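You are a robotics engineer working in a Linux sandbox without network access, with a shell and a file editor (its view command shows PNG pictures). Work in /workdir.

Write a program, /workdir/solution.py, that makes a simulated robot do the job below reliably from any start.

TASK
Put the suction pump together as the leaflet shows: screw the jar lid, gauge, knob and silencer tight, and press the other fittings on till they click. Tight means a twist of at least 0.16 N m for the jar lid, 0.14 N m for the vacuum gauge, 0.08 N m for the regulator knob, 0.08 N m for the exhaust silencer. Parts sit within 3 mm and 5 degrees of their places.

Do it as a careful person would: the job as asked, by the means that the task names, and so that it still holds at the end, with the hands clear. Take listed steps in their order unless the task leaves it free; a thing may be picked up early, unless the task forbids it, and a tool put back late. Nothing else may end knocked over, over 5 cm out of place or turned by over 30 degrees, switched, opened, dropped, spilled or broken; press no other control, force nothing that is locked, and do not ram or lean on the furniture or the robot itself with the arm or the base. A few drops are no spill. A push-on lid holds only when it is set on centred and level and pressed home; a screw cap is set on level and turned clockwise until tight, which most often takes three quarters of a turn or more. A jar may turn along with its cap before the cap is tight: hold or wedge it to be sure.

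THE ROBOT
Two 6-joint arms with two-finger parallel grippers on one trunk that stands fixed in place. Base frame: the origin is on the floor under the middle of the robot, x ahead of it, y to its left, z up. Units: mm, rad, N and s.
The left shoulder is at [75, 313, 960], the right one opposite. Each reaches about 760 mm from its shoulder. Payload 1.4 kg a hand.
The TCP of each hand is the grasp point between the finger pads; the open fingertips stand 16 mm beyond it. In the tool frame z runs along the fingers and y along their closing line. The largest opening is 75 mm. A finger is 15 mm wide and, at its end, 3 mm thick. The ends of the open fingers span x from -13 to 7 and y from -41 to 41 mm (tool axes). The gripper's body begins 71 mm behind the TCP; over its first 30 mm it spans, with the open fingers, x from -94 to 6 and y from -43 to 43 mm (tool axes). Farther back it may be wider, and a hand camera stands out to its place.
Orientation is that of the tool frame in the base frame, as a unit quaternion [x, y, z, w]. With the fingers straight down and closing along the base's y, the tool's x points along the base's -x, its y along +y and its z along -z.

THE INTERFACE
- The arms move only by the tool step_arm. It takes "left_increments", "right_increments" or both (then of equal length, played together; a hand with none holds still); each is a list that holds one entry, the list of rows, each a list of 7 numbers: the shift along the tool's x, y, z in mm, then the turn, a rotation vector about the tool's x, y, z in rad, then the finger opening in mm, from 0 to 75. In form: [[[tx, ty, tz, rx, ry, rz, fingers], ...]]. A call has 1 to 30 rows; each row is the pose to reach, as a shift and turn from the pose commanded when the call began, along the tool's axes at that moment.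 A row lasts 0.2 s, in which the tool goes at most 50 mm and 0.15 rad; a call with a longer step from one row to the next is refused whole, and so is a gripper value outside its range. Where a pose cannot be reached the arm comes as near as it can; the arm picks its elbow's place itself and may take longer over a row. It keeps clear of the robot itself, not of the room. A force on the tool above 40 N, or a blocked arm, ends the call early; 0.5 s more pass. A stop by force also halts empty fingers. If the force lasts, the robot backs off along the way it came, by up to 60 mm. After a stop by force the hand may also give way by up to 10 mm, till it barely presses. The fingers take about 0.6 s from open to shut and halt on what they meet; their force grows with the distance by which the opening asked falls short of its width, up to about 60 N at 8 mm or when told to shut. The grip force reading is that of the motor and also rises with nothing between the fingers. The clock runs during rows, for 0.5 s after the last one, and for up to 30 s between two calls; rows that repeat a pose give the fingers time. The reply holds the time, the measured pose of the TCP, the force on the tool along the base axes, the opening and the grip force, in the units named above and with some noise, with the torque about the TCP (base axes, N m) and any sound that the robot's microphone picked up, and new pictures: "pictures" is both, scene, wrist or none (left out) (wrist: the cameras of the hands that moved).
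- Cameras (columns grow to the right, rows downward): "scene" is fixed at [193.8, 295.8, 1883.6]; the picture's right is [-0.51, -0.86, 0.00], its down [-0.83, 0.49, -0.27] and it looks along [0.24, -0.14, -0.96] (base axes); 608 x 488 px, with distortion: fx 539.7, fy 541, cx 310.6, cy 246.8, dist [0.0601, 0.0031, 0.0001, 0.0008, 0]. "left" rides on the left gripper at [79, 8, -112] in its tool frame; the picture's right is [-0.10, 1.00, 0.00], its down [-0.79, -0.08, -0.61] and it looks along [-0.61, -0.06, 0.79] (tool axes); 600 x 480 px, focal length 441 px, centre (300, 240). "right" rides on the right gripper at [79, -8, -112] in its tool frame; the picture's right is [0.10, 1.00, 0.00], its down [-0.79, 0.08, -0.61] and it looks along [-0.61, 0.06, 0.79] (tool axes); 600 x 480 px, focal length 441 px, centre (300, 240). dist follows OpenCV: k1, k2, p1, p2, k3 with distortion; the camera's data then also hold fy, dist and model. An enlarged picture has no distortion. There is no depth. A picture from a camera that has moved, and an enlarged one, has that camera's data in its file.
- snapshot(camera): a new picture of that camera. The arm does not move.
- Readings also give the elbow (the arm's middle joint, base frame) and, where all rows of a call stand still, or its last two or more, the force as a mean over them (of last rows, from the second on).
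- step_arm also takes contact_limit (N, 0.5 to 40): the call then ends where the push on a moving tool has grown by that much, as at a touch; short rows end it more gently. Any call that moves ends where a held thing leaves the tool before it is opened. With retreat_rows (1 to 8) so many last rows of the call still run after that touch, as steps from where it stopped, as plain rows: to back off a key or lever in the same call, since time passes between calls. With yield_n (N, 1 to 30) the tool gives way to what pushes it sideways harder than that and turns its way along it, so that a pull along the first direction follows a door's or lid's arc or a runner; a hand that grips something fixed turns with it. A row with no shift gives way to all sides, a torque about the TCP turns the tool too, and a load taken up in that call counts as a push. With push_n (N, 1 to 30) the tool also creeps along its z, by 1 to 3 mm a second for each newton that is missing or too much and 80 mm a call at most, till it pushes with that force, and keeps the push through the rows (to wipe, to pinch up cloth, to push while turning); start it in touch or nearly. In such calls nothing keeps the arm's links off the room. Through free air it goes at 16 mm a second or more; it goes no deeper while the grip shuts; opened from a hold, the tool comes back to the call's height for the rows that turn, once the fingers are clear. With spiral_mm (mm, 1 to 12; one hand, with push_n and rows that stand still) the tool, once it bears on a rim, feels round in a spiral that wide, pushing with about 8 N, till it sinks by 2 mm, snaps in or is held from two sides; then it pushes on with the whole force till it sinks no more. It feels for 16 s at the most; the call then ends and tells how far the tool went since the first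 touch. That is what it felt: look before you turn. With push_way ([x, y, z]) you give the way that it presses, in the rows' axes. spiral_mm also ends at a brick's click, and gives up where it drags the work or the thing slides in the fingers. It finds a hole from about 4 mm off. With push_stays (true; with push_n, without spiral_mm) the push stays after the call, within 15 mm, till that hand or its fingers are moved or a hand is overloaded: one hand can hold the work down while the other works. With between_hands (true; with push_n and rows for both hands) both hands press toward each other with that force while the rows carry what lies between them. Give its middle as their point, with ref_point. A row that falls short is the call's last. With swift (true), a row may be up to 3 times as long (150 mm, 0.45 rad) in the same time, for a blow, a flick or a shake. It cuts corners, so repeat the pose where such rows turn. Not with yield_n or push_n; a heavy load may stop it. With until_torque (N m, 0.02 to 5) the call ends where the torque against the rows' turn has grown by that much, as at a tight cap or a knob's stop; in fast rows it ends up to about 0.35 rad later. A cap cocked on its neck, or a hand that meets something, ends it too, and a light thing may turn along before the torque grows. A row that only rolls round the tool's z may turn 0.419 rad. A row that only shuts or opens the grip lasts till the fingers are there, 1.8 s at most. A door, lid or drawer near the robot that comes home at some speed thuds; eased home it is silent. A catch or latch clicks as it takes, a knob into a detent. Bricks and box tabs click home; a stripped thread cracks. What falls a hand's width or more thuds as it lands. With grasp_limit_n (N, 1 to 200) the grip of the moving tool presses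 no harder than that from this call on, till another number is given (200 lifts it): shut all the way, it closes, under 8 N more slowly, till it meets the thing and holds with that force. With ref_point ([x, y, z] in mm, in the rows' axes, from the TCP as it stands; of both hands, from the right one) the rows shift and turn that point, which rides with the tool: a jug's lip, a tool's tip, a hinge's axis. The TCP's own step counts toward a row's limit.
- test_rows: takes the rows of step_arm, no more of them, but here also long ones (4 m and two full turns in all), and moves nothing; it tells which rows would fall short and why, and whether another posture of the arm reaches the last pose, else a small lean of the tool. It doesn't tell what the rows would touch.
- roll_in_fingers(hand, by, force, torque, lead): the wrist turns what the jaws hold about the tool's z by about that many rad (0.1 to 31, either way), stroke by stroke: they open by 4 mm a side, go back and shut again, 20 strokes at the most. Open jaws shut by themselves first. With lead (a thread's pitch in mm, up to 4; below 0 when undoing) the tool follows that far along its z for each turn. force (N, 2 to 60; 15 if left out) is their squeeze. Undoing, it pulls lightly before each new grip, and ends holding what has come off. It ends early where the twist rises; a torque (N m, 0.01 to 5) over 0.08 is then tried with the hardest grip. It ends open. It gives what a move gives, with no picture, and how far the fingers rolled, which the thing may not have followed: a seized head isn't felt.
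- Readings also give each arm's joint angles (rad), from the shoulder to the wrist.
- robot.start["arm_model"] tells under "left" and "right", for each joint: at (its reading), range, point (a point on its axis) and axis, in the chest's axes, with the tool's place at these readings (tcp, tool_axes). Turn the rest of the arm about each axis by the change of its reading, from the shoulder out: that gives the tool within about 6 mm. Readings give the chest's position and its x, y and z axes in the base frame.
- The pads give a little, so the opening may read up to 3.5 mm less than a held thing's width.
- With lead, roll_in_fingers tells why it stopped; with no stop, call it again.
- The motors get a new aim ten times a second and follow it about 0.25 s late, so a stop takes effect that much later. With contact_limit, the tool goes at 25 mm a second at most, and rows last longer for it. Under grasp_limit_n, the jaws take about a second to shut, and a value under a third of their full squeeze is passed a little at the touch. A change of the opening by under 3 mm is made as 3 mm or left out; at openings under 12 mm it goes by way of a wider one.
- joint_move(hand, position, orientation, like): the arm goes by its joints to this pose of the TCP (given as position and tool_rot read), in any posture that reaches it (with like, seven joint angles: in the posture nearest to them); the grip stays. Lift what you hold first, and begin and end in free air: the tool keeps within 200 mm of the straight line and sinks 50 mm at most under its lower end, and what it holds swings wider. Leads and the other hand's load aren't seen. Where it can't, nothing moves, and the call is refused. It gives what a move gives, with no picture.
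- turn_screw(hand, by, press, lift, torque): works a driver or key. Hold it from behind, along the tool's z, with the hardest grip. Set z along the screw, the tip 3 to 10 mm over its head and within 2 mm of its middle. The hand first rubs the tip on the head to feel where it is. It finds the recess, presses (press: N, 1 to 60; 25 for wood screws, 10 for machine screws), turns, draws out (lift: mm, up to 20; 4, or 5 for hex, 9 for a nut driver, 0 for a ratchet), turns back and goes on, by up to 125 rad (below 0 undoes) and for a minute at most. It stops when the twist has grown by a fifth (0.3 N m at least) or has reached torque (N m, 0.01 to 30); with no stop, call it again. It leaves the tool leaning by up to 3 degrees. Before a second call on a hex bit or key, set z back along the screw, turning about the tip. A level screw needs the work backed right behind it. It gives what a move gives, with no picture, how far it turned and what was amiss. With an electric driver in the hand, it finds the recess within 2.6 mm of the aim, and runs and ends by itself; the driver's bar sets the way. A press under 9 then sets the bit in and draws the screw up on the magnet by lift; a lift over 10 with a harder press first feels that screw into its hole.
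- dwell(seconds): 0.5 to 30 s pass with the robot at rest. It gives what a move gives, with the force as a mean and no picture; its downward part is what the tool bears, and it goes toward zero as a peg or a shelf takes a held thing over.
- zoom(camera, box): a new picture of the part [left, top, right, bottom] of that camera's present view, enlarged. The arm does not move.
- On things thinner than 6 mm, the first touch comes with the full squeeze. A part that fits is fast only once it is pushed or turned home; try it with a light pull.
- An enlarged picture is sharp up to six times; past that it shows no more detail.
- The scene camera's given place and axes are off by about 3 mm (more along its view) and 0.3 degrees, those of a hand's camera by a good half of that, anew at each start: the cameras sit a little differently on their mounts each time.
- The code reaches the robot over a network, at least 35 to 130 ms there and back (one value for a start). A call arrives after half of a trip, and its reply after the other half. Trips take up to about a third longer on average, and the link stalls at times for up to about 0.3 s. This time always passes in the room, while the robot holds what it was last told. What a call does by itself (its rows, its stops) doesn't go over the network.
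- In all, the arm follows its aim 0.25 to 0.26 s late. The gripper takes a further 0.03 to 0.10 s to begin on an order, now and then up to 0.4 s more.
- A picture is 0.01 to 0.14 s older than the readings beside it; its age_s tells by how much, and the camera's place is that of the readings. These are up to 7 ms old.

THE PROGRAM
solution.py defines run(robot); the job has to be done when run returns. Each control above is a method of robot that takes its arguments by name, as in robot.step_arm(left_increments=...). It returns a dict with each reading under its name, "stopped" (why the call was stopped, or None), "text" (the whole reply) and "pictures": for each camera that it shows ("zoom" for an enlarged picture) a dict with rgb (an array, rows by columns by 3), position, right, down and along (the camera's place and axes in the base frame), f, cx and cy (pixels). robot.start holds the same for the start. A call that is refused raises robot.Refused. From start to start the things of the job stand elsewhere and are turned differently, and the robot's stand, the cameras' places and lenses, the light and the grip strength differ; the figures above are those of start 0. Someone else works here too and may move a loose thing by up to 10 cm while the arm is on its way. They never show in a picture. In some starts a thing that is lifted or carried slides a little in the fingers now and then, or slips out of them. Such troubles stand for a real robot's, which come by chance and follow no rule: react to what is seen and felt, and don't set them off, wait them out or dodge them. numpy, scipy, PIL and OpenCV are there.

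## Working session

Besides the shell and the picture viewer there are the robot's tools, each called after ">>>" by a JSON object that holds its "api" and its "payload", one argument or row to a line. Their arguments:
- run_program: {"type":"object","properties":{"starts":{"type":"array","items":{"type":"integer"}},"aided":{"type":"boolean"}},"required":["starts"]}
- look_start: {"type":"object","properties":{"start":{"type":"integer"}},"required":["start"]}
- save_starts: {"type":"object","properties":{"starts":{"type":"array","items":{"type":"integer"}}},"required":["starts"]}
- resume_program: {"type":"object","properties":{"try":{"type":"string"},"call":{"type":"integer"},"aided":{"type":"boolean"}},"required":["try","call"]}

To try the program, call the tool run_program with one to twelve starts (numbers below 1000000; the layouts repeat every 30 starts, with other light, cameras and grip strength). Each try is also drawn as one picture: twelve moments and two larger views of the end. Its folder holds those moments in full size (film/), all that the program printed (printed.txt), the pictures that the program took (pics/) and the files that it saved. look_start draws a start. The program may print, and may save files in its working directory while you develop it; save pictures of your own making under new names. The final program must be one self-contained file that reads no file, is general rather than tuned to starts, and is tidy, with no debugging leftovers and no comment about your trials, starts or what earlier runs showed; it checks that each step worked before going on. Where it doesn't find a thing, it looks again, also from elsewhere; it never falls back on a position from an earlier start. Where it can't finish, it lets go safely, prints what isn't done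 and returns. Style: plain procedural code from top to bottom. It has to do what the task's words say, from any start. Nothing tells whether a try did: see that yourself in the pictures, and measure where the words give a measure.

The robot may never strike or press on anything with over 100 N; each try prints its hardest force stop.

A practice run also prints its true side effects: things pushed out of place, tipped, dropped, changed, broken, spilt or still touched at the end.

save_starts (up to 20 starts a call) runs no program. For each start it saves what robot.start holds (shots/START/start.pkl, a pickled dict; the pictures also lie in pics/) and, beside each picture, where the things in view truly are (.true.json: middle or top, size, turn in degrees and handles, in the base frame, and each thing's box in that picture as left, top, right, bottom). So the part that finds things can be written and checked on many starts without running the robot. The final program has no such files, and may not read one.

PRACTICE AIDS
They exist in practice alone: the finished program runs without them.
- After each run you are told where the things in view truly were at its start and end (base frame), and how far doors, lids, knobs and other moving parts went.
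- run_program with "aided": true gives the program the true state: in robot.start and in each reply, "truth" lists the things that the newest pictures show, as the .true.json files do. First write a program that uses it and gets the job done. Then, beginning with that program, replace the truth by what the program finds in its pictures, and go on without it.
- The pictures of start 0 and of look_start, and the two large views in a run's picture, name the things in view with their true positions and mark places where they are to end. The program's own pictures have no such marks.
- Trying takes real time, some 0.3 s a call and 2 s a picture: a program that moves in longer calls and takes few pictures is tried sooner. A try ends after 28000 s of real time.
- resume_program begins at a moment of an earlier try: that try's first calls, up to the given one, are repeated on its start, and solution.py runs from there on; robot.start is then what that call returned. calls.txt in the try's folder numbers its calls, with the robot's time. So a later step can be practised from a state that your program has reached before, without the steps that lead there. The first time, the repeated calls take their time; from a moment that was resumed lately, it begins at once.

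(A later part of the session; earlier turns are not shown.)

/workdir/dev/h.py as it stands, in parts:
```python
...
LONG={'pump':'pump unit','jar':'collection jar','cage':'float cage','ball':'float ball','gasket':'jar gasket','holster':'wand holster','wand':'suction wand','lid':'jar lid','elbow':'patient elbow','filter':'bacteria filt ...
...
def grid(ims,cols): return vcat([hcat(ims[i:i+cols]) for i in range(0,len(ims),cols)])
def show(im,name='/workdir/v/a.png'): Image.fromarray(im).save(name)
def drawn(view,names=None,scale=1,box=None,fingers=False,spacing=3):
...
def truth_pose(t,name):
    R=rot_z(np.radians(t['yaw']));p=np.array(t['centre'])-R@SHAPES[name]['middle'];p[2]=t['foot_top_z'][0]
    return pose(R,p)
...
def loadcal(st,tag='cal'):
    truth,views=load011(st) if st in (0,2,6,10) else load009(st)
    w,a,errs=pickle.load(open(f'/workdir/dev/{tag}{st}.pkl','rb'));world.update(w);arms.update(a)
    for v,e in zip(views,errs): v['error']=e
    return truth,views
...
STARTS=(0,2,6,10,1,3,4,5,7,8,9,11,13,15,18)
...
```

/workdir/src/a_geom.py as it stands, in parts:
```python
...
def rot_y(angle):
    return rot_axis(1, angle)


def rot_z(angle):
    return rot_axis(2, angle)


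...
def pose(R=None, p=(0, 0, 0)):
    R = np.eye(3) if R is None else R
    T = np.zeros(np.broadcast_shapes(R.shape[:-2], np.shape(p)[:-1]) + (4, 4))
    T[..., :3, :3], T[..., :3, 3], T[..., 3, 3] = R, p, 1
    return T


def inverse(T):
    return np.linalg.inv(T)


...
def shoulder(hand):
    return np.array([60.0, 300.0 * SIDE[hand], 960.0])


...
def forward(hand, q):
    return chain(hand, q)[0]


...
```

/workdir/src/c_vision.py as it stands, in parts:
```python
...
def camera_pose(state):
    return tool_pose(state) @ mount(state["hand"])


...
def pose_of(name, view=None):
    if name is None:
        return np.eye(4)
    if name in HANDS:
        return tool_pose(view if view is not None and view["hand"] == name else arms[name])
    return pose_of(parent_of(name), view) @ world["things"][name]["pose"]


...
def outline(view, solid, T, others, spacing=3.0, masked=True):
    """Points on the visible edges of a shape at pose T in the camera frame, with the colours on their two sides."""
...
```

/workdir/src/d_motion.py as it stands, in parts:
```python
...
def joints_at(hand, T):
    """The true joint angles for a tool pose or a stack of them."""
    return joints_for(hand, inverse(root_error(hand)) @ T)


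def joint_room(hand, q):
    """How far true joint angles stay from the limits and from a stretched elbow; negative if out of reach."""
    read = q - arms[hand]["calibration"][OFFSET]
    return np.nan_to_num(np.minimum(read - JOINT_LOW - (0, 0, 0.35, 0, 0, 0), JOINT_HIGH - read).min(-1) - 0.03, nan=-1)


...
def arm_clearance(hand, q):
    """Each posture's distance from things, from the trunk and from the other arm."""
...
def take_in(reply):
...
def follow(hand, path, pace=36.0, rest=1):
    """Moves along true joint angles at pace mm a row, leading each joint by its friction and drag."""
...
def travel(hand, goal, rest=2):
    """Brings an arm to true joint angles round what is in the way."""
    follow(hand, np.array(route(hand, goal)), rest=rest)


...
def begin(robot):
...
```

```bash
cd /workdir && cat src/d_motion.py; cat dev/h.py
```

```text
# ---------------------------------------------------------------- reach and clearance

TRUNK = np.array([block(75, 215, 0, 1150, corner=40)])


class Setback(Exception):
    """A step didn't go as planned."""


def true_joints(hand):
    return arms[hand]["q"] + joint_error(arms[hand])


def joints_at(hand, T):
    """The true joint angles for a tool pose or a stack of them."""
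    return joints_for(hand, inverse(root_error(hand)) @ T)


def joint_room(hand, q):
    """How far true joint angles stay from the limits and from a stretched elbow; negative if out of reach."""
    read = q - arms[hand]["calibration"][OFFSET]
    return np.nan_to_num(np.minimum(read - JOINT_LOW - (0, 0, 0.35, 0, 0, 0), JOINT_HIGH - read).min(-1) - 0.03, nan=-1)


def finger_balls():
    """Balls (x, y, z, radius) that fill the finger on the +y side when the hand is shut."""
    sections, balls = np.array(FINGER), []
    for z in (14.5, 11, 7, 2, -4, -11, -19, -28, -38, -49, -58):
        front, back, inner, outer = (np.interp(z, sections[:, 0], sections[:, k]) for k in (1, 2, 3, 4))
        r = max((outer - inner) / 2 + 0.3, 1.5)
        count = int((front - back - 2 * r) / (4 + r)) + 2
        balls += [(x, inner + r, z, r) for x in np.linspace(back + r - 2, front - r, count)]
    return np.array(balls)


FINGER_BALLS = finger_balls()
BODY_BALLS = np.array([(x, y, -79, 14) for x in np.linspace(-88, -5, 5) for y in np.linspace(-32, 32, 4)]
                      + [(-44, 0, z, 34) for z in (-112, -140, -166)] + [(x, 0, -118, 16) for x in (0, 22, 44, 62)]
                      + [(86, y, -121, 21) for y in (-7, 7)], float)


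def hand_balls(opening):
    finger = FINGER_BALLS + (0, opening / 2, 0, 0)
    return np.vstack([finger, finger * (1, -1, 1, 1), BODY_BALLS])


def part_balls(name, T):
    """Points on the skin of a part at pose T, as balls of no size."""
    solid = SHAPES[name]
    skin = np.vstack([solid["a"] + (solid["b"] - solid["a"]) * share for share in np.linspace(0, 1, 10)])
    skin = skin[np.unique(np.rint(skin / max(5, solid["radius"] / 6)), axis=0, return_index=True)[1]]
    return np.c_[apply(T, skin), np.zeros(len(skin))]


def carried(T, balls):
    points = apply(T, balls[:, :3])
    return np.concatenate([points, np.broadcast_to(balls[:, 3:], points.shape[:-1] + (1,))], -1)


def arm_balls(hand, q, at_tool):
    """Balls that fill an arm and the given balls at its tool, for true joint angles or a stack of them."""
    T, hinges, axes = chain(hand, q)
    centres = [hinges[..., k, :] + (hinges[..., k + 1, :] - hinges[..., k, :]) * share
               for k, shares in ((1, (0.5, 0.75, 1)), (2, (0.2, 0.4, 0.6, 0.8, 1))) for share in shares]
    centres += [hinges[..., 4, :] + axes[..., 4, :] * side for side in (-45, 45)]
    links = apply(root_error(hand), np.stack(centres, -2))
    links = np.concatenate([links, np.full(links.shape[:-1] + (1,), 45.0)], -1)
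    return np.concatenate([links, carried(root_error(hand) @ T, at_tool)], -2)


def bulk_distance(bulk, points):
    beyond = np.abs(points[..., None, :] - bulk[:, :3]) - bulk[:, 3:6]
    x, y, z = beyond[..., 0] + bulk[:, 6], beyond[..., 1] + bulk[:, 6], beyond[..., 2]
    flat = np.hypot(np.maximum(x, 0), np.maximum(y, 0)) + np.minimum(np.maximum(x, y), 0) - bulk[:, 6]
    return (np.hypot(np.maximum(flat, 0), np.maximum(z, 0)) + np.minimum(np.maximum(flat, z), 0)).min(-1)


def gap_to(balls, name, T, most=60.0):
    """The least distance of each set of balls from a thing at pose T, or most if that is less."""
    solid = SHAPES[name]
    local = apply(inverse(T), balls[..., :3])
    near = (np.abs(local - solid["middle"]) < solid["corners"].max(0) - solid["middle"] + most + balls[..., 3:]).all(-1)
    gaps = np.full(near.shape, float(most))
    gaps[near] = bulk_distance(solid["bulk"], local[near]) - balls[near][:, 3]
    return np.minimum(gaps.min(-1), most)


def clearance(balls, without=(), most=60.0):
    """The least distance of each set of balls from the table and the things on it."""
    gaps = np.minimum((balls[..., 2] - balls[..., 3]).min(-1) - TABLE_Z, most)
    for name in world["things"]:
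        if name not in without and parent_of(name) not in HANDS:
            gaps = np.minimum(gaps, gap_to(balls, name, pose_of(name), most))
    return gaps


def gap_between(balls, others):
    squares = (balls[..., :3] ** 2).sum(-1)[..., None] + (others[:, :3] ** 2).sum(-1) - 2 * balls[..., :3] @ others[:, :3].T
    return (np.sqrt(np.maximum(squares, 0)) - balls[..., 3:] - others[:, 3]).min((-1, -2))


def held_by(hand):
    return next((name for name in world["things"] if parent_of(name) == hand), None)


def laden_balls(hand):
    """The hand as it is, with what it holds."""
    name, balls = held_by(hand), hand_balls(max(arms[hand]["opening"], arms[hand]["grip"]))
    return np.vstack([balls, part_balls(name, world["things"][name]["pose"])]) if name else balls


def arm_clearance(hand, q):
    """Each posture's distance from things, from the trunk and from the other arm."""
    balls = arm_balls(hand, q, laden_balls(hand))
    other = arm_balls(OTHER[hand], true_joints(OTHER[hand]), laden_balls(OTHER[hand])[::2])
    trunk = (bulk_distance(TRUNK, balls[..., 4:, :3]) - balls[..., 4:, 3]).min(-1)
    unseen = (balls[..., 2] - balls[..., 3]).min(-1) - world["unseen top"]
    return np.minimum.reduce([clearance(balls), gap_between(balls, other), trunk, unseen])


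# ---------------------------------------------------------------- moving the arms

STIFFNESS = np.array([80.0, 80, 80, 10, 10, 10])
FRICTION = np.array([0.003, 0.014, 0.015, 0.009, 0.009, 0.011])
DRAG = np.array([0.3, 0.3, 0.3, 0.75, 0.75, 0.75])
PARKED = np.array([-0.9, -0.15, 1.8, 1.4, np.pi / 2, 0.0])


def take_in(reply):
    for hand, arm in arms.items():
        q = np.delete(reply[hand + "_joint angles"], 2)
        arm["lag"] = np.clip(arm["lag"] + (q - arm.get("q", q)) / 0.004, -1, 1)
        arm.update(q=q, levers=weight_levers(hand, q), opening=reply[hand + "_opening"],
                   force=np.array(reply.get(hand + "_mean force", reply[hand + "_wrist_force"])))
    world["heard"] += " ".join(line for line in reply["text"].splitlines() if "sound" in line)
    return reply


def rest_here(hand):
    """Makes the arm's present pose its commanded one."""
    arm = arms[hand]
    q = np.clip(arm["q"], JOINT_LOW + 0.01, JOINT_HIGH - 0.01)
    T = forward(hand, q)
    arm.update(command=q, load=np.zeros(6))
    try:
        take_in(world["robot"].joint_move(hand=hand, position=T[:3, 3].tolist(), like=np.insert(q, 2, 0).tolist(),
                                          orientation=Rotation.from_matrix(T[:3, :3]).as_quat().tolist()))
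    except world["robot"].Refused as refusal:
        print(f"The {hand} arm keeps its last command: {refusal}")


def strides(hand, path):
    """The tool's shift and turn between successive joint vectors."""
    T = forward(hand, path)
    return (np.linalg.norm(np.diff(T[:, :3, 3], axis=0), axis=1),
            np.linalg.norm(rot_vector(T[1:, :3, :3] @ np.swapaxes(T[:-1, :3, :3], 1, 2)), axis=1))


def drive(hand, commands, **options):
    """Sends the motors through joint commands, one row each unless a step is too long for that."""
    arm = arms[hand]
    path = np.vstack([arm["command"], np.clip(commands, JOINT_LOW + (0, 0, 0.3, 0, 0, 0) + 0.005, JOINT_HIGH - 0.005)])
    shifts, turns = strides(hand, path)
    counts = np.maximum(shifts / 46, turns / 0.14).astype(int) + 1
    path = np.vstack([np.linspace(a, b, n + 1)[1:] for a, b, n in zip(path, path[1:], counts)])
    for piece in np.array_split(path, (len(path) + 29) // 30):
        steps = inverse(forward(hand, arm["command"])) @ forward(hand, piece)
        rows = np.c_[steps[:, :3, 3], rot_vector(steps[:, :3, :3]), np.full(len(steps), arm["grip"])]
        reply = take_in(world["robot"].step_arm(**{hand + "_increments": [rows.tolist()]}, **options))
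        arm["command"] = piece[-1]
        if reply["stopped"]:
            rest_here(hand)
            raise Setback(f"the {hand} arm was stopped: {reply['stopped']}")


def follow(hand, path, pace=36.0, rest=1):
    """Moves along true joint angles at pace mm a row, leading each joint by its friction and drag."""
    arm = arms[hand]
    path = np.vstack([arm["q"], path - joint_error(arm)])
    if np.isnan(path).any():
        raise Setback(f"the way is out of the {hand} arm's reach")
    path = np.vstack([path[0]] + [np.linspace(a, b, 7)[1:] for a, b in zip(path, path[1:])])
    shifts, turns = strides(hand, path)
    rows = np.maximum.reduce([shifts, turns * 310, np.abs(np.diff(path, axis=0)).max(1) * 200]) / pace
    clock = np.r_[0, np.cumsum(rows + 1e-9)]
    speed = np.r_[0.5, np.ones(int(clock[-1])), 0.6, 0.2]
    times = np.r_[0, np.cumsum(speed)] / speed.sum() * clock[-1]
    path = np.stack([np.interp(times, clock, column) for column in path.T], 1)
    rates = np.gradient(np.vstack([path, path[-1]]), axis=0)
    lead, commands = np.zeros(6), []
    for k in range(1, len(path)):
        lead = np.clip(lead + (path[k] - path[k - 1]) / 0.002, -1, 1)
        commands.append(path[k] + FRICTION * lead + DRAG * rates[k])
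    drive(hand, np.array(commands + [path[-1] + FRICTION * lead] * rest) + arm["load"])


def glide(hand, poses, pace=12.0, rest=1):
    """Moves the tool along straight lines through the poses."""
    path, here = [], tool_pose(arms[hand])
    for T in poses:
        step = difference(T, here)
        count = int(max(length(step[:3]) / 8, length(step[3:]) / 0.05)) + 1
        path += [nudged(here, step * (k + 1) / count) for k in range(count)]
        here = T
    follow(hand, joints_at(hand, np.array(path)), pace, rest)


def route(hand, goal):
    """Joint waypoints to a goal that keep 28 mm clear, or near the two ends as clear as these are."""
    start = true_joints(hand)
    ends = np.array([start, goal])
    places, gaps = forward(hand, ends)[:, :3, 3], arm_clearance(hand, ends)

    def is_free(a, b):
        path = np.linspace(a, b, int(np.abs(b - a) @ (20, 20, 16, 9, 7, 5)) + 3)
        for part in (path[1::5], path):
            away = np.linalg.norm(forward(hand, part)[:, None, :3, 3] - places, axis=2)
            if (arm_clearance(hand, part) < np.minimum(28, (gaps - 2 + 0.2 * away).min(1))).any():
                return False
        return True

    if is_free(start, goal):
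        return [goal]
    random = world["random"]
    for attempt in range(300):
        spread = 0.05 + attempt / 300
        vias = start + (goal - start) * np.array([[random.uniform(0, 0.4)], [random.uniform(0.6, 1)]])
        vias += spread * (random.normal(size=(2, 6)) * (0.4, 0.3, 0.5, 0.5, 0.3, 0.3) - (0, 1, 0, 0, 0, 0))
        vias = np.clip(vias, JOINT_LOW + 0.4, JOINT_HIGH - 0.12)
        if is_free(vias[1], goal) and is_free(start, vias[0]) and is_free(*vias):
            return [*vias, goal]
    raise Setback(f"no free way for the {hand} arm")


def travel(hand, goal, rest=2):
    """Brings an arm to true joint angles round what is in the way."""
    follow(hand, np.array(route(hand, goal)), rest=rest)


def set_grip(hand, opening, force=200):
    arms[hand]["grip"] = opening
    drive(hand, [arms[hand]["command"]] * 2, grasp_limit_n=force)


def snap(hand):
    return make_view(hand, take_in(world["robot"].snapshot(camera=hand))["pictures"][hand])


def begin(robot):
    world.update(robot=robot, things={}, heard="", random=np.random.default_rng(0))
    world["unseen top"] = TABLE_Z + 160
    for hand in HANDS:
        arms[hand] = {"hand": hand, "calibration": np.zeros(len(CALIBRATION_SPREAD)), "gain": np.ones(3, np.float32),
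                      "error": np.zeros(6), "lag": np.zeros(6), "grip": 75}
    take_in(robot.start)
    for hand in HANDS:
        rest_here(hand)
"""dev harness: exec all src files into the caller's namespace"""
import glob,pickle,sys,time,os
for _f in sorted(glob.glob('/workdir/src/*.py')): exec(compile(open(_f).read(),_f,'exec'))
np.set_printoptions(precision=2,suppress=True,linewidth=200)
from PIL import Image
LONG={'pump':'pump unit','jar':'collection jar','cage':'float cage','ball':'float ball','gasket':'jar gasket','holster':'wand holster','wand':'suction wand','lid':'jar lid','elbow':'patient elbow','filter':'bacteria filter','pipe':'link pipe','gauge':'vacuum gauge','knob':'regulator knob','silencer':'exhaust silencer','handle':'carrying handle','jar tray':'jar tray','fittings tray':'fittings tray','leaflet':'suction pump leaflet'}
CN='BARE TEAL CREAM DARK BLUE BRASS WHITE GREY GLASS RED ORANGE YELLOW GREEN PURPLE SKY BRONZE STEEL BLACK PAPER'.split()
def hcat(ims):
    h=max(i.shape[0] for i in ims)
    return np.hstack([np.pad(i,((0,h-i.shape[0]),(0,3),(0,0))) for i in ims])
def vcat(ims):
    h=max(i.shape[1] for i in ims)
    return np.vstack([np.pad(i,((0,3),(0,h-i.shape[1]),(0,0))) for i in ims])
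def grid(ims,cols): return vcat([hcat(ims[i:i+cols]) for i in range(0,len(ims),cols)])
def show(im,name='/workdir/v/a.png'): Image.fromarray(im).save(name)
def drawn(view,names=None,scale=1,box=None,fingers=False,spacing=3):
    im=np.clip(255*(np.maximum(view['image'],0)/170)**0.75,0,255).astype(np.uint8)
    o=np.zeros(2)
    if box is not None:
        cx,cy,r=box;o=np.rint([cx-r,cy-r]);r=int(r)
        im=cv2.warpAffine(im,np.array([[1,0,-o[0]],[0,1,-o[1]]],float),(2*r,2*r))
    im=cv2.resize(im,None,fx=scale,fy=scale,interpolation=cv2.INTER_CUBIC)
    C=inverse(camera_pose(view))
    ls=[outline(view,SHAPES[n],C@pose_of(n,view),solids_in(view,[n]),spacing) for n in (world['things'] if names is None else names) if n in world['things']]
    if fingers: ls.append(outline(view,view['fingers'],inverse(mount(view['hand'])),[],4,False))
    for l in ls:
        for u in ((l['uv']-o+0.5)*scale).astype(int):
            if 0<=u[0]<im.shape[1]-1 and 0<=u[1]<im.shape[0]-1:
                im[u[1],u[0]]=(255,0,255)
                if scale>1.9: im[u[1]:u[1]+2,u[0]:u[0]+2]=(255,0,255)
    return im
def crop(view,name,size=300,names=None,pad=1.15):
    P=apply(inverse(camera_pose(view))@pose_of(name,view),SHAPES[name]['middle']);u=project(view,P);r=int(np.clip(pad*SHAPES[name]['radius']*view['f']/max(P[2],30),25,300))
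    return drawn(view,[name] if names is None else names,size/2/r,(u[0],u[1],r))
def truth_pose(t,name):
    R=rot_z(np.radians(t['yaw']));p=np.array(t['centre'])-R@SHAPES[name]['middle'];p[2]=t['foot_top_z'][0]
    return pose(R,p)
def blank():
    world.clear();world['things']={}
    for h in HANDS: arms[h]=dict(hand=h,calibration=np.zeros(len(CALIBRATION_SPREAD)),gain=np.ones(3,np.float32),error=np.zeros(6),lag=np.zeros(6),levers=np.zeros(6),q=np.array([-.7,-.15,1.9,1.4,1.57,0]),opening=75)
def load009(st):
    truth,out=pickle.load(open(f'/workdir/runs/009_start{st}/z.pkl','rb'))
    blank();views=[]
    for h,T,r in out:
        q=np.delete(r[h+'_joint angles'],2);a=arms[h]
        a['lag']=np.clip(a['lag']+(q-a['q'])/.003,-1,1);a['q']=q;a['levers']=weight_levers(h,q);a['opening']=r[h+'_opening']
        views.append(make_view(h,r['pictures'][h]))
    for h in HANDS: balance_colours(h,[v for v in views if v['hand']==h])
    return truth,views
def load011(st):
    truth,out=pickle.load(open(f'/workdir/runs/011_start{st}/z.pkl','rb'))
    blank();views=[]
    for h,T,r,n,z in out:
        q=np.delete(r[h+'_joint angles'],2);a=arms[h]
        a['lag']=np.clip(a['lag']+(q-a['q'])/.003,-1,1);a['q']=q;a['levers']=weight_levers(h,q);a['opening']=r[h+'_opening']
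        views.append(make_view(h,r['pictures'][h]));views[-1].update(target=n,zoom=z,opening=a['opening'],cam={k:v for k,v in r['pictures'][h].items() if k!='rgb'})
    for h in HANDS: balance_colours(h,[v for v in views if v['hand']==h])
    return truth,views
def report(views):
    for h in HANDS:
        c=arms[h]['calibration'];k=np.array([1,1,1,1e3,1e3,1e3])
        print('   ',(c[OFFSET]*1e3).round(),(c[PLAY]*1e3).round(1),(c[MOUNT]*k).round(1),(c[ROOT]*k).round()[:5],(c[SAG][1:5]*1e3).round(),'err',(np.std([v['error'] for v in views if v['hand']==h],0)*1e3).round(1))
def zoomed(v):
    z=v['zoom'];s=z['f']/v['f'];c=np.array([z['cx'],z['cy']])-.5;h,w=z['rgb'].shape[:2]
    M=np.array([[s,0,c[0]-s*v['c'][0]],[0,s,c[1]-s*v['c'][1]]])
    return {**v,'f':z['f'],'c':c,'error':v['error'].copy(),'image':cv2.GaussianBlur(z['rgb'].astype(np.float32),(0,0),0.7)*arms[v['hand']]['gain'],'clear':cv2.warpAffine(v['clear'].astype(np.uint8),M,(w,h))>0}

def loadcal(st,tag='cal'):
    truth,views=load011(st) if st in (0,2,6,10) else load009(st)
    w,a,errs=pickle.load(open(f'/workdir/dev/{tag}{st}.pkl','rb'));world.update(w);arms.update(a)
    for v,e in zip(views,errs): v['error']=e
    return truth,views
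def savecal(st,views,tag='cal'): pickle.dump((world,arms,[v['error'] for v in views]),open(f'/workdir/dev/{tag}{st}.pkl','wb'))
STARTS=(0,2,6,10,1,3,4,5,7,8,9,11,13,15,18)
ORDER=('ball','gasket','lid','knob','wand','silencer','elbow','pipe','jar','holster','cage','filter','gauge','handle')
def versus(truth,n):
    t=truth[LONG[n]];tray='jar tray' if t['centre'][1]>100 else 'fittings tray';G=truth_pose(truth[tray],tray)@inverse(pose_of(tray))
    T=G@pose_of(n);d=apply(T,SHAPES[n]['middle'])-t['centre']
    return d,np.degrees(tilt(T))-t.get('tilt',0),np.degrees(wrapped(heading(T)-np.radians(t['yaw']),KINDS[n]['period'])) if KINDS[n]['period'] else 0
```

```bash
cd /workdir && cat solution.py dev/base0.py dev/cal1.py dev/find1.py; ls runs; ls shots/0 shots/0/pics; cat mont.py
```

```text
import sys; sys.path.insert(0,'/workdir/dev')
from base0 import *
PTS=np.array([[0,45,16],[0,-45,16],[-100,65,-49],[-100,-65,-49],[-100,65,-88],[-100,-65,-88],[8,65,-61],[8,-65,-61],[100,0,-112],[80,0,-90],[-44,90,-166],[-44,-90,-166],[-134,0,-166]])
def aim(h,target,rng,dist,zmin,qa):
    for k in range(20000):
        a=np.arctan2(target[1]-300*SIDE[h],target[0]-60)+rng.uniform(-2,2)
        R=rz(a)@ry(-rng.uniform(-.5,.9))@rx(rng.uniform(-.6,.6))@DOWN
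        d=R@np.array([-.44,0,.9])
        if d[2]>-.35: continue
        T=pose(R,target-d*rng.uniform(*dist)-R@[79,0,-112])
        q=ik(h,T)
        if not ok(q,.06) or q[2]<.55 or q[2]>2.4: continue
        good=True
        for s in np.linspace(0.1,1,10):
            U=fk(h,qa+(q-qa)*s);P=PTS@U[:3,:3].T+U[:3,3]
            if P[:,2].min()<zmin or P[:,0].max()>650 or P[:,0].min()<(150 if abs(U[1,3])<350 else 0) or (P[:,1]*SIDE[h]).min()<-200: good=False;break
        if good: return T
def run(robot):
    init(robot);rng=np.random.default_rng(int(robot.start['left_position'][0]))
    out=[];truth={t['name']:t for t in robot.start['truth']}
    park={h:pose(rz(SIDE[h]*0.9)@DOWN,[200,SIDE[h]*480,1000]) for h in SIDE}
    for h in SIDE: movej(h,park[h])
    for t in robot.snapshot(camera='scene')['truth']: truth[t['name']]=t
    N={'left':['jar tray','collection jar','float cage','float ball','jar gasket','wand holster','jar lid','patient elbow'],'right':['fittings tray','suction wand','bacteria filter','link pipe','vacuum gauge','regulator knob','exhaust silencer','carrying handle']}
    for h in SIDE:
        for n in [N[h][0]]*2+N[h]+['pump unit']*6+N[h]+['pump unit']*6+N[h]:
            if n not in truth: continue
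            c=np.array(truth[n]['centre'])
            T=aim(h,c,rng,(200,400),912,ik(h,S['cmd'][h]))
            if T is None: continue
            r=movej(h,T,hold=3,grip=rng.choice([75,75,75,50,25,0]),pictures='wrist');p=r['pictures'][h];z=None
            if 'tray' not in n and 'pump' not in n:
                d=c-p['position'];w=d@p['along'];u=300+441*(d@p['right'])/w;v=240+441*(d@p['down'])/w;s=441*np.linalg.norm(truth[n]['size'])/2/w+45
                z=robot.zoom(camera=h,box=[int(max(0,u-s*1.25)),int(max(0,v-s)),int(min(600,u+s*1.25)),int(min(480,v+s))])['pictures']['zoom']
            out.append((h,T,r,n,z))
            for t in r['truth']: truth[t['name']]=t
        movej(h,park[h])
    pickle.dump((truth,out),open('z.pkl','wb'));print(len(out))
import numpy as np, pickle, time, os, sys
from scipy.spatial.transform import Rotation as Ro
np.set_printoptions(precision=3,suppress=True,linewidth=200)
SIDE={'left':1,'right':-1}
LO=np.array([-2.58309,-1.53589,0.03491,-1.53589,0.03491,-2.05949])
HI=np.array([3.01942,2.05949,3.05433,1.53589,3.10669,2.05949])
R0=np.array([[0,0,1.],[0,1,0],[-1,0,0]])
def rx(a): c,s=np.cos(a),np.sin(a); return np.array([[1,0,0],[0,c,-s],[0,s,c]])
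def ry(a): c,s=np.cos(a),np.sin(a); return np.array([[c,0,s],[0,1,0],[-s,0,c]])
def rz(a): c,s=np.cos(a),np.sin(a); return np.array([[c,-s,0],[s,c,0],[0,0,1]])
def pose(R,p):
    T=np.eye(4);T[:3,:3]=R;T[:3,3]=p;return T
def inv(T): return pose(T[:3,:3].T,-T[:3,:3].T@T[:3,3])
def fk(h,q):
    s=SIDE[h]
    R=rz(-s*q[0]);p=np.array([60,300*s,960.])+R@[20,0,0]
    R=R@ry(q[1]);p=p+R@[0,0,264]
    R=R@ry(q[2]-np.pi/2);p=p+R@[245,0,60]
    R=R@ry(q[3]);p=p+R@[74,0,0]
    R=R@rz(s*(q[4]-np.pi/2))@rx(-s*q[5])@R0
    return pose(R,p+R@[44,0,166.3])
def ik(h,T):
    s=SIDE[h];R=T[:3,:3]
    w=T[:3,3]-R@[44,0,166.3]-[60,300*s,960.]
    a=np.arctan2(w[1],w[0])
    M=rz(-a)@R@R0.T
    b=np.arcsin(np.clip(M[1,0],-1,1));pit=np.arctan2(-M[2,0],M[0,0]);c=np.arctan2(-M[1,2],M[1,1])
    r=np.hypot(w[0],w[1])-20-74*np.cos(pit);z=w[2]+74*np.sin(pit)
    l1,l2=264,np.hypot(245,60);d=np.hypot(r,z)
    if d>l1+l2: return None
    e=np.arccos((d*d-l1*l1-l2*l2)/(2*l1*l2))
    q2=np.arctan2(r,z)-np.arctan2(l2*np.sin(e),l1+l2*np.cos(e))
    q3=e+np.arctan2(60,245)
    q=np.array([-s*a,q2,q3,pit-q2-q3+np.pi/2,np.pi/2+s*b,-s*c])
    return q
def ok(q,m=0.03): return q is not None and (q>LO+m).all() and (q<HI-m).all()
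DOWN=np.diag([-1.,1,-1])
S={'cmd':{},'grip':{'left':75,'right':75},'log':[]}
def meas(r,h): return pose(Ro.from_quat(r[h+'_tool_rot']).as_matrix(),r[h+'_position'])
def joints(r,h): return np.delete(r[h+'_joint angles'],2)
def init(robot):
    S['robot']=robot;S['r']=robot.start
    for h in SIDE: S['cmd'][h]=meas(robot.start,h)
def rows(h,Ts,grip=None,**kw):
    if grip is not None: S['grip'][h]=grip
    out=[]
    for T in Ts:
        D=inv(S['cmd'][h])@T
        out.append([*map(float,D[:3,3]),*map(float,Ro.from_matrix(D[:3,:3]).as_rotvec()),float(S['grip'][h])])
    t0=time.time()
    r=S['robot'].step_arm(**{h+'_increments':[out]},**kw)
    S['cmd'][h]=Ts[-1];S['r']=r
    S['log'].append(dict(h=h,cmd=Ts[-1],r=r,kw=kw,real=time.time()-t0))
    if r['stopped']: print('STOP',r['stopped'])
    return r
def interp(A,B,mm=40,rad=0.13):
    rv=Ro.from_matrix(A[:3,:3].T@B[:3,:3]).as_rotvec();d=B[:3,3]-A[:3,3]
    n=int(max(1,np.ceil(np.linalg.norm(d)/mm),np.ceil(np.linalg.norm(rv)/rad)))
    return [pose(A[:3,:3]@Ro.from_rotvec(rv*k/n).as_matrix(),A[:3,3]+d*k/n) for k in range(1,n+1)]
def move(h,T,mm=40,rad=0.13,hold=0,**kw):
    Ts=interp(S['cmd'][h],T,mm,rad)+[T]*hold
    while len(Ts)>30:
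        rows(h,Ts[:30],**{k:v for k,v in kw.items() if k!='pictures'});Ts=Ts[30:]
    return rows(h,Ts,**kw)
def movej(h,T,hold=0,**kw):
    qa=ik(h,S['cmd'][h]);qb=ik(h,T)
    n=1
    while True:
        Ts=[fk(h,qa+(qb-qa)*k/n) for k in range(n+1)]
        if all(len(interp(a,b,45,0.14))==1 for a,b in zip(Ts,Ts[1:])): break
        n+=1
    Ts=Ts[1:]+[T]*hold
    while len(Ts)>30:
        rows(h,Ts[:30]);Ts=Ts[30:]
    return rows(h,Ts,**kw)
def save(name='log.pkl'):
    pickle.dump(S['log'],open(name,'wb'))
exec(open('/workdir/dev/h.py').read())
for st in map(int,sys.argv[1:]):
    t0=time.time()
    truth,views=load011(st) if st in (0,2,6,10) else load009(st)
    for n in LANDMARKS: put(n,truth_pose(truth[LONG[n]],n))
    s=fit(views,{n:(30,30,.05,.0002,.0002,.1) for n in LANDMARKS},(40,)+WIDE+(1,),True)
    print(st,[(difference(pose_of(n),truth_pose(truth[LONG[n]],n))[[0,1,5]]*[1,1,57]).round(1) for n in LANDMARKS])
    report(views);sp={}
    for n in PARTS:
        t=truth[LONG[n]];tray='jar tray' if t['centre'][1]>100 else 'fittings tray';G=pose_of(tray)@inverse(truth_pose(truth[tray],tray))
        if t.get('tilt',0)<1: put(n,G@truth_pose(t,n));sp[n]=(3,3,.5,.002,.002,.02)
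    fit(views,{**sp,**{n:FIXED for n in LANDMARKS}},(4,2.5,1.5,1))
    savecal(st,views)
exec(open('/workdir/dev/h.py').read())
for st in map(int,sys.argv[1:]):
    truth,allv=loadcal(st);views=allv[::3] if len(allv)>30 else allv
    for n in PARTS: world['things'].pop(n,None)
    o=[];t0=time.time();ok=find('leaflet',views);print('leaflet',world['debug'][:3],versus(truth,'leaflet') if ok and LONG['leaflet'] in truth else '')
    for n in ORDER:
        ok=find(n,views)
        if ok:
            d,dt,dy=versus(truth,n);o.append('%s %.2f'%(n[:4],max(world['debug'])[0]))
        if not ok or length(d)>4.5 or abs(dt)>4 or abs(dy)>6: print('  !',st,n,(d,round(dt),round(dy)) if ok else '',truth[LONG[n]]['centre'],truth[LONG[n]].get('tilt'),world['debug'])
    print(st,round(time.time()-t0),*o)
    savecal(st,allv,'all')
001_start0
003_start12
004_start0
004_start10
004_start19
004_start4
005_start0
005_start10
005_start19
006_start4
007_start4
008_start4
009_start1
009_start11
009_start13
009_start15
009_start18
009_start2
009_start3
009_start4
009_start5
009_start7
009_start8
009_start9
010_start0
010_start2
011_start0
011_start10
011_start2
011_start6
shots/0:
pics
start.pkl

shots/0/pics:
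000_left.json
000_left.png
000_left.true.json
000_right.json
000_right.png
000_right.true.json
000_scene.json
000_scene.png
000_scene.true.json
import sys
from PIL import Image
def mont(files, out, cols=2, scale=1.0):
    ims=[Image.open(f).convert('RGB') if isinstance(f,str) else f for f in files]
    ims=[i.resize((int(i.width*scale),int(i.height*scale)),Image.LANCZOS) for i in ims]
    w=max(i.width for i in ims);h=max(i.height for i in ims)
    rows=(len(ims)+cols-1)//cols
    m=Image.new('RGB',(w*cols,h*rows))
    for k,i in enumerate(ims): m.paste(i,((k%cols)*w,(k//cols)*h))
    m.save(out)
if __name__=='__main__':
    mont(sys.argv[4:],sys.argv[1],int(sys.argv[2]),float(sys.argv[3]))
```

View /workdir/start0/pics/000_scene.png

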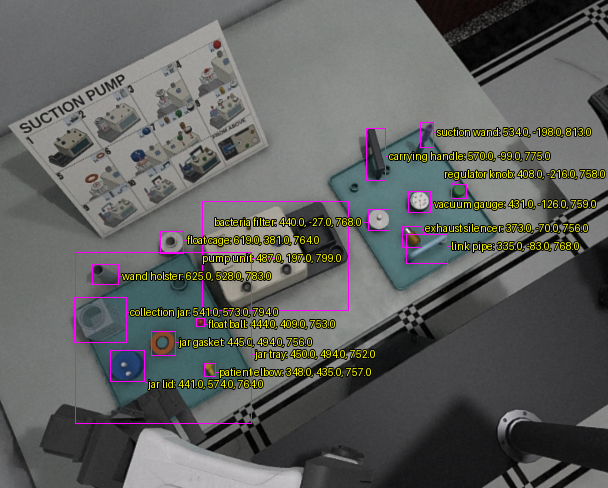

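```bash
cd /workdir && cat > dev/wrap.py <<'EOF'
"""dev wrapper: exec after h.py. Proxy logs all calls."""
class Proxy:
    def __init__(s,robot): s.r=robot;s.start=robot.start;s.Refused=robot.Refused;s.n=0;s.log=[];s.t=robot.start['t'];s.real=0;s.truth={t['name']:t for t in robot.start.get('truth',[])}
    def __getattr__(s,name):
        def call(**kw):
            t0=time.time();s.n+=1
            r=getattr(s.r,name)(**kw);s.real+=time.time()-t0;s.t=r.get('t',s.t)
            for t in r.get('truth',[]): s.truth[t['name']]=t
            s.log.append((name,kw,{k:v for k,v in r.items() if k!='pictures'}))
            s.last=r
            return r
        return call
EOF
cat > solution.py <<'EOF'
exec(open('/workdir/dev/h.py').read());exec(open('/workdir/dev/wrap.py').read())
def run(robot):
    robot=Proxy(robot);begin(robot);rng=np.random.default_rng(int(robot.start['left_position'][0]))
    out=[]
    for h in HANDS: travel(h,PARKED)
    for h in HANDS:
        for k in range(4):
            while True:
                r=rng.uniform(330,620);a=rng.uniform(-.6,.1)*SIDE[h]
                T=pose(rot_z(a+rng.uniform(-.5,.5))@rot_y(-rng.uniform(0,.9))@DOWN,shoulder(h)+[r*np.cos(a),r*np.sin(a),20])
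                q=joints_at(h,T)
                if joint_room(h,q)>.2 and arm_clearance(h,q)>40: break
            travel(h,q)
            for j in range(14):
                q0=arms[h]['q'].copy();c0=arms[h]['command'].copy()
                d=rng.choice([0,.004,.008,.015,.03,.06,.1],6)*np.where(rng.random(6)<.25,rng.choice([-1,1],6),np.sign(q-q0+1e-9))
                pace=rng.choice([6,12,30])
                follow(h,np.array([q0+d]),pace,2);q1=arms[h]['q'].copy()
                take_in(robot.dwell(seconds=0.7));out.append((h,q0,c0,d,pace,arms[h]['command'].copy(),q1,arms[h]['q'].copy()))
        travel(h,PARKED)
    pickle.dump(out,open('z.pkl','wb'));print(robot.t,robot.real,robot.last['text'])
EOF
```

```text
(no output)
```

>>> {"api": "run_program", "payload": {
  "starts": [0,2],
  "aided": true
}}

```text
start 0: the program ran to its end; ended at 434 s after 238 calls; force stops 0; side effects: none; picture: runs/012_start0/film.png
truly, at the start (base frame, mm): pump unit middle [487.0, 197.0, 799.0], turned 84.0 degrees; collection jar middle [541.0, 573.0, 794.0], turned -91.0 degrees; float cage middle [619.0, 381.0, 764.0], turned 95.0 degrees; float ball middle [444.0, 409.0, 753.0], turned -91.0 degrees; jar gasket middle [445.0, 494.0, 756.0], turned -91.0 degrees; wand holster middle [625.0, 528.0, 783.0], turned -80.0 degrees; suction wand middle [534.0, -198.0, 813.0], turned -91.0 degrees; jar lid middle [441.0, 574.0, 764.0], turned -91.0 degrees; patient elbow middle [348.0, 435.0, 757.0], turned -91.0 degrees; bacteria filter middle [440.0, -27.0, 768.0], turned -91.0 degrees; link pipe middle [335.0, -83.0, 768.0], turned -90.0 degrees; vacuum gauge middle [431.0, -126.0, 759.0], turned -71.0 degrees; regulator knob middle [408.0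, -216.0, 758.0], turned 30.0 degrees; exhaust silencer middle [373.0, -70.0, 756.0], turned -84.0 degrees; carrying handle middle [570.0, -99.0, 775.0], turned 161.0 degrees; jar tray middle [450.0, 494.0, 752.0], turned -91.0 degrees
truly, at the end (base frame, mm): pump unit middle [487.0, 197.0, 799.0], turned 84.0 degrees; collection jar middle [541.0, 573.0, 794.0], turned -91.0 degrees; float cage middle [619.0, 381.0, 764.0], turned 95.0 degrees; float ball middle [444.0, 409.0, 753.0], turned -91.0 degrees; jar gasket middle [445.0, 494.0, 756.0], turned -91.0 degrees; wand holster middle [625.0, 528.0, 783.0], turned -80.0 degrees; suction wand middle [534.0, -198.0, 813.0], turned -91.0 degrees; jar lid middle [441.0, 574.0, 764.0], turned -91.0 degrees; patient elbow middle [348.0, 435.0, 757.0], turned -91.0 degrees; bacteria filter middle [440.0, -27.0, 768.0], turned -91.0 degrees; link pipe middle [335.0, -83.0, 768.0], turned -90.0 degrees; vacuum gauge middle [431.0, -126.0, 759.0], turned -71.0 degrees; regulator knob middle [408.0, -216.0, 758.0], turned 30.0 degrees; exhaust silencer middle [373.0, -70.0, 756.0], turned -84.0 degrees; carrying handle middle [570.0, -99.0, 775.0], turned 161.0 degrees; jar tray middle [450.0, 494.0, 752.0], turned -91.0 degrees
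434.4 282.99882650375366 t: 434.4
left_position: [188.2, 462.9, 1016.7]
left_tool_rot: [-0.434, 0.9, 0.02, 0.038]
left_wrist_force: [1.0, 0.9, 1.9]
left_moment: [0.01, 0.01, 0.0]
left_opening: 75.0
left_grip_force: 0.1
left_joint angles: [-0.902, -0.147, 0.0, 1.803, 1.4, 1.574, -0.003]
left_elbow: [47.9, 285.1, 1221.0]
right_position: [188.3, -461.1, 1018.4]
right_tool_rot: [0.432, 0.9, -0.021, 0.041]
right_wrist_force: [2.1, -1.2, 0.6]
right_moment: [-0.02, -0.02, -0.02]
right_opening: 75.0
right_grip_force: 0.1
right_joint angles: [-0.897, -0.157, 0.0, 1.806, 1.4, 1.573, -0.002]
right_elbow: [47.2, -283.1, 1221.0]
right joints allow a turn about the tool's z of: [2.269, -2.094]
chest position: [-0.0, 0.0, 960.0]
chest axes: [[1.0, 0.0, 0.0], [0.0, 1.0, 0.0], [0.0, 0.0, 1.0]]

start 2: the program ran to its end; ended at 430 s after 238 calls; force stops 0; side effects: none; picture: runs/012_start2/film.png
truly, at the start (base frame, mm): pump unit middle [493.0, -3.0, 799.0], turned -87.0 degrees; collection jar middle [477.0, 376.0, 794.0], turned -99.0 degrees; float cage middle [591.0, 189.0, 764.0], turned 2.0 degrees; float ball middle [393.0, 211.0, 753.0], turned -89.0 degrees; jar gasket middle [391.0, 296.0, 756.0], turned -89.0 degrees; wand holster middle [572.0, 285.0, 783.0], turned 10.0 degrees; suction wand middle [486.0, -383.0, 813.0], turned -92.0 degrees; jar lid middle [384.0, 376.0, 764.0], turned -89.0 degrees; patient elbow middle [296.0, 234.0, 757.0], turned -89.0 degrees; bacteria filter middle [509.0, -324.0, 763.0], turned 48.0 degrees; link pipe middle [302.0, -277.0, 752.0], turned 170.0 degrees; vacuum gauge middle [394.0, -295.0, 759.0], turned -92.0 degrees; regulator knob middle [434.0, -369.0, 758.0], turned 99.0 degrees; exhaust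 silencer middle [379.0, -237.0, 757.0], turned 94.0 degrees; carrying handle middle [453.0, -278.0, 752.0], turned -86.0 degrees; jar tray middle [396.0, 297.0, 752.0], turned -89.0 degrees
truly, at the end (base frame, mm): pump unit middle [493.0, -3.0, 799.0], turned -87.0 degrees; collection jar middle [477.0, 376.0, 794.0], turned -99.0 degrees; float cage middle [591.0, 189.0, 764.0], turned 2.0 degrees; float ball middle [393.0, 211.0, 753.0], turned -89.0 degrees; jar gasket middle [391.0, 296.0, 756.0], turned -89.0 degrees; wand holster middle [572.0, 285.0, 783.0], turned 10.0 degrees; suction wand middle [486.0, -383.0, 813.0], turned -92.0 degrees; jar lid middle [384.0, 376.0, 764.0], turned -89.0 degrees; patient elbow middle [296.0, 234.0, 757.0], turned -89.0 degrees; bacteria filter middle [509.0, -324.0, 763.0], turned 48.0 degrees; link pipe middle [302.0, -277.0, 752.0], turned 170.0 degrees; vacuum gauge middle [394.0, -295.0, 759.0], turned -92.0 degrees; regulator knob middle [434.0, -369.0, 758.0], turned 99.0 degrees; exhaust silencer middle [379.0, -237.0, 757.0], turned 94.0 degrees; carrying handle middle [453.0, -278.0, 752.0], turned -86.0 degrees; jar tray middle [396.0, 297.0, 752.0], turned -89.0 degrees
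429.8 277.60151982307434 t: 429.8
left_position: [189.3, 462.8, 1016.1]
left_tool_rot: [-0.434, 0.9, 0.02, 0.042]
left_wrist_force: [2.1, 1.7, 0.8]
left_moment: [0.02, 0.0, -0.03]
left_opening: 75.1
left_grip_force: 0.0
left_joint angles: [-0.901, -0.152, 0.0, 1.808, 1.393, 1.571, 0.0]
left_elbow: [48.1, 283.8, 1220.9]
right_position: [188.5, -462.1, 1017.5]
right_tool_rot: [0.433, 0.9, -0.021, 0.04]
right_wrist_force: [0.7, 1.4, -0.6]
right_moment: [-0.04, -0.04, -0.06]
right_opening: 75.1
right_grip_force: 0.0
right_joint angles: [-0.899, -0.152, 0.0, 1.805, 1.398, 1.573, -0.003]
right_elbow: [47.0, -284.0, 1220.9]
right joints allow a turn about the tool's z of: [2.269, -2.094]
chest position: [-0.0, 0.1, 960.0]
chest axes: [[1.0, 0.0, 0.0], [0.0, 1.0, 0.0], [0.0, 0.0, 1.0]]
```

```bash
cd /workdir && cat > dev/m1.py <<'EOF'
exec(open('/workdir/dev/h.py').read())
O=[]
for st in (0,2):
    out=pickle.load(open(f'runs/012_start{st}/z.pkl','rb'));O+=out
    for h in HANDS:
        o=[x for x in out if x[0]==h];d=np.array([x[3] for x in o]);band=np.array([(x[5]-x[7]) for x in o])*np.sign(d)*1e3
        print(st,h,'band',[ '%.1f±%.1f'%(band[np.abs(d[:,j])>.02,j].mean(),band[np.abs(d[:,j])>.02,j].std()) for j in range(6)])
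d=np.array([x[3] for x in O]);e=np.array([x[7]-x[1]-x[3] for x in O])*1e3;e1=np.array([x[6]-x[7] for x in O])*1e3;p=np.array([x[4] for x in O])
for s in (0,.004,.008,.015,.03,.06,.1):
    print(s,[ '%5.1f±%4.1f'%((e*np.where(d<0,-1,1))[np.abs(d[:,j])==s,j].mean(),(e*np.where(d<0,-1,1))[np.abs(d[:,j])==s,j].std()) for j in range(6)])
for pp in (6,12,30):
  for sg in (-1,1):
    print(pp,sg,[ '%5.1f±%4.1f'%((e*np.sign(d))[(d[:,j]*sg>.02)&(p==pp),j].mean(),(e*np.sign(d))[(sg*d[:,j]>.02)&(p==pp),j].std()) for j in range(6)])
print('creep',e1.std(0),np.abs(e1).max(0))
tcp=np.array([forward(x[0],x[7])[:3,3]-forward(x[0],x[1]+x[3])[:3,3] for x in O]);print(tcp.mean(0),tcp.std(0),np.abs(tcp).max(0))
EOF
python dev/m1.py
```

```text
0 left band ['5.6±1.8', '25.4±4.1', '15.1±6.0', '14.1±4.5', '14.1±2.9', '9.8±1.8']
0 right band ['7.0±1.6', '21.6±7.4', '13.3±4.9', '14.3±3.7', '11.1±3.0', '12.0±2.6']
2 left band ['5.7±1.8', '25.6±5.5', '16.5±7.8', '16.1±3.6', '10.9±2.6', '10.8±2.1']
2 right band ['7.1±1.3', '22.2±5.7', '16.7±6.6', '16.2±4.2', '12.7±2.1', '11.0±2.1']
0 [' -0.6± 1.6', '  0.2± 1.8', ' -0.2± 3.6', ' -0.9± 2.2', '  0.0± 2.0', ' -0.4± 1.6']
0.004 [' -1.1± 2.2', ' -3.1± 1.6', '  0.6± 5.9', ' -2.0± 2.8', ' -0.6± 1.9', '  0.2± 1.8']
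0.008 [' -2.4± 1.4', ' -6.3± 3.3', ' -0.1± 5.2', ' -3.5± 3.0', ' -3.1± 2.8', ' -0.4± 2.6']
0.015 [' -3.6± 1.9', '-10.3± 5.2', ' -2.8± 4.3', ' -6.1± 3.6', ' -3.2± 2.8', ' -0.7± 2.4']
0.03 [' -3.2± 1.8', '-10.7± 5.6', ' -0.6± 6.7', ' -5.9± 3.7', ' -2.6± 2.7', ' -0.1± 1.9']
0.06 [' -3.2± 1.8', '-10.1± 6.2', ' -1.1± 7.8', ' -6.9± 4.7', ' -3.5± 2.9', ' -0.1± 2.6']
0.1 [' -3.5± 1.7', ' -8.3± 6.3', '  0.6± 4.5', ' -5.9± 3.9', ' -3.8± 3.2', '  0.6± 2.0']
6 -1 [' -3.2± 1.5', '-15.0± 4.9', ' -3.2± 4.1', ' -7.2± 4.2', ' -5.4± 3.6', ' -0.2± 2.9']
6 1 [' -4.1± 1.7', ' -7.6± 4.4', '  3.3± 4.4', ' -7.1± 4.1', ' -2.4± 2.1', ' -0.3± 2.8']
12 -1 [' -3.1± 1.5', '-10.9± 5.3', ' -4.6± 5.9', ' -7.1± 4.0', ' -4.1± 2.3', '  0.6± 2.2']
12 1 [' -3.5± 1.7', ' -5.5± 6.1', '  4.0± 5.8', ' -6.4± 4.1', ' -2.9± 3.0', ' -0.9± 1.0']
30 -1 [' -2.9± 2.3', '-10.8± 5.6', ' -3.0± 7.6', ' -4.9± 3.4', ' -2.6± 2.8', '  1.3± 1.3']
30 1 [' -3.0± 1.4', ' -5.2± 3.6', '  2.1± 4.2', ' -4.1± 3.8', ' -2.6± 2.0', '  0.4± 1.9']
creep [0.31 0.16 0.24 0.33 0.27 0.28] [3. 2. 2. 4. 2. 2.]
[-0.51  0.   -2.25] [1.53 1.49 3.97] [ 4.3   3.8  12.72]
```

```bash
cd /workdir && cat > dev/lf.py <<'EOF'
exec(open('/workdir/dev/h.py').read())
ims=[]
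for st in (0,2,6):
    truth,views=loadcal(st)
    t=truth[LONG['leaflet']];print(t)
    G=pose_of('pump')@inverse(truth_pose(truth[LONG['pump']],'pump'))
    put('leaflet',G@truth_pose(t,'leaflet'))
    n=[len(outline(v,SHAPES['leaflet'],inverse(camera_pose(v))@pose_of('leaflet'),[],5)['uv']) for v in views]
    for k in np.argsort(n)[::-1][[0,3]]: ims.append(drawn(views[k],['leaflet'],0.8,spacing=2))
show(grid(ims,3))
EOF
rm -f v/a.png; python dev/lf.py
```

```text
Traceback (most recent call last):
  File "/workdir/dev/lf.py", line 5, in <module>
    t=truth[LONG['leaflet']];print(t)
      ~~~~~^^^^^^^^^^^^^^^^^
KeyError: 'suction pump leaflet'
```

View /workdir/v/a.png

```text
The path /workdir/v/a.png does not exist. Please provide a valid path.
```

```bash
cd /workdir && cat > dev/lf.py <<'EOF'
exec(open('/workdir/dev/h.py').read())
import json
ims=[]
for st in STARTS:
    truth,views=loadcal(st)
    if LONG['leaflet'] not in truth: print(st,'none');continue
    t=truth[LONG['leaflet']];print(st,t)
    if len(ims)>=6: continue
    G=pose_of('pump')@inverse(truth_pose(truth[LONG['pump']],'pump'))
    put('leaflet',G@truth_pose(t,'leaflet'))
    n=[len(outline(v,SHAPES['leaflet'],inverse(camera_pose(v))@pose_of('leaflet'),[],5)['uv']) for v in views]
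    for k in np.argsort(n)[::-1][[0,3]]: ims.append(drawn(views[k],['leaflet'],0.8,spacing=2))
    if len(ims)>=6: break
show(grid(ims,3))
EOF
rm -f v/a.png; python dev/lf.py
```

```text
0 none
2 {'name': 'suction pump leaflet', 'centre': [741.0, 43.0, 873.0], 'size': [420.0, 193.0, 265.0], 'yaw': -93.0, 'tilt': 0, 'foot_top_z': [740.0, 1005.0]}
6 none
10 {'name': 'suction pump leaflet', 'centre': [794.0, 63.0, 873.0], 'size': [420.0, 193.0, 265.0], 'yaw': -93.0, 'tilt': 0, 'foot_top_z': [740.0, 1005.0]}
1 none
3 none
4 none
5 none
7 {'name': 'suction pump leaflet', 'centre': [747.0, 3.0, 873.0], 'size': [420.0, 193.0, 265.0], 'yaw': -99.0, 'tilt': 0, 'foot_top_z': [740.0, 1005.0]}
```

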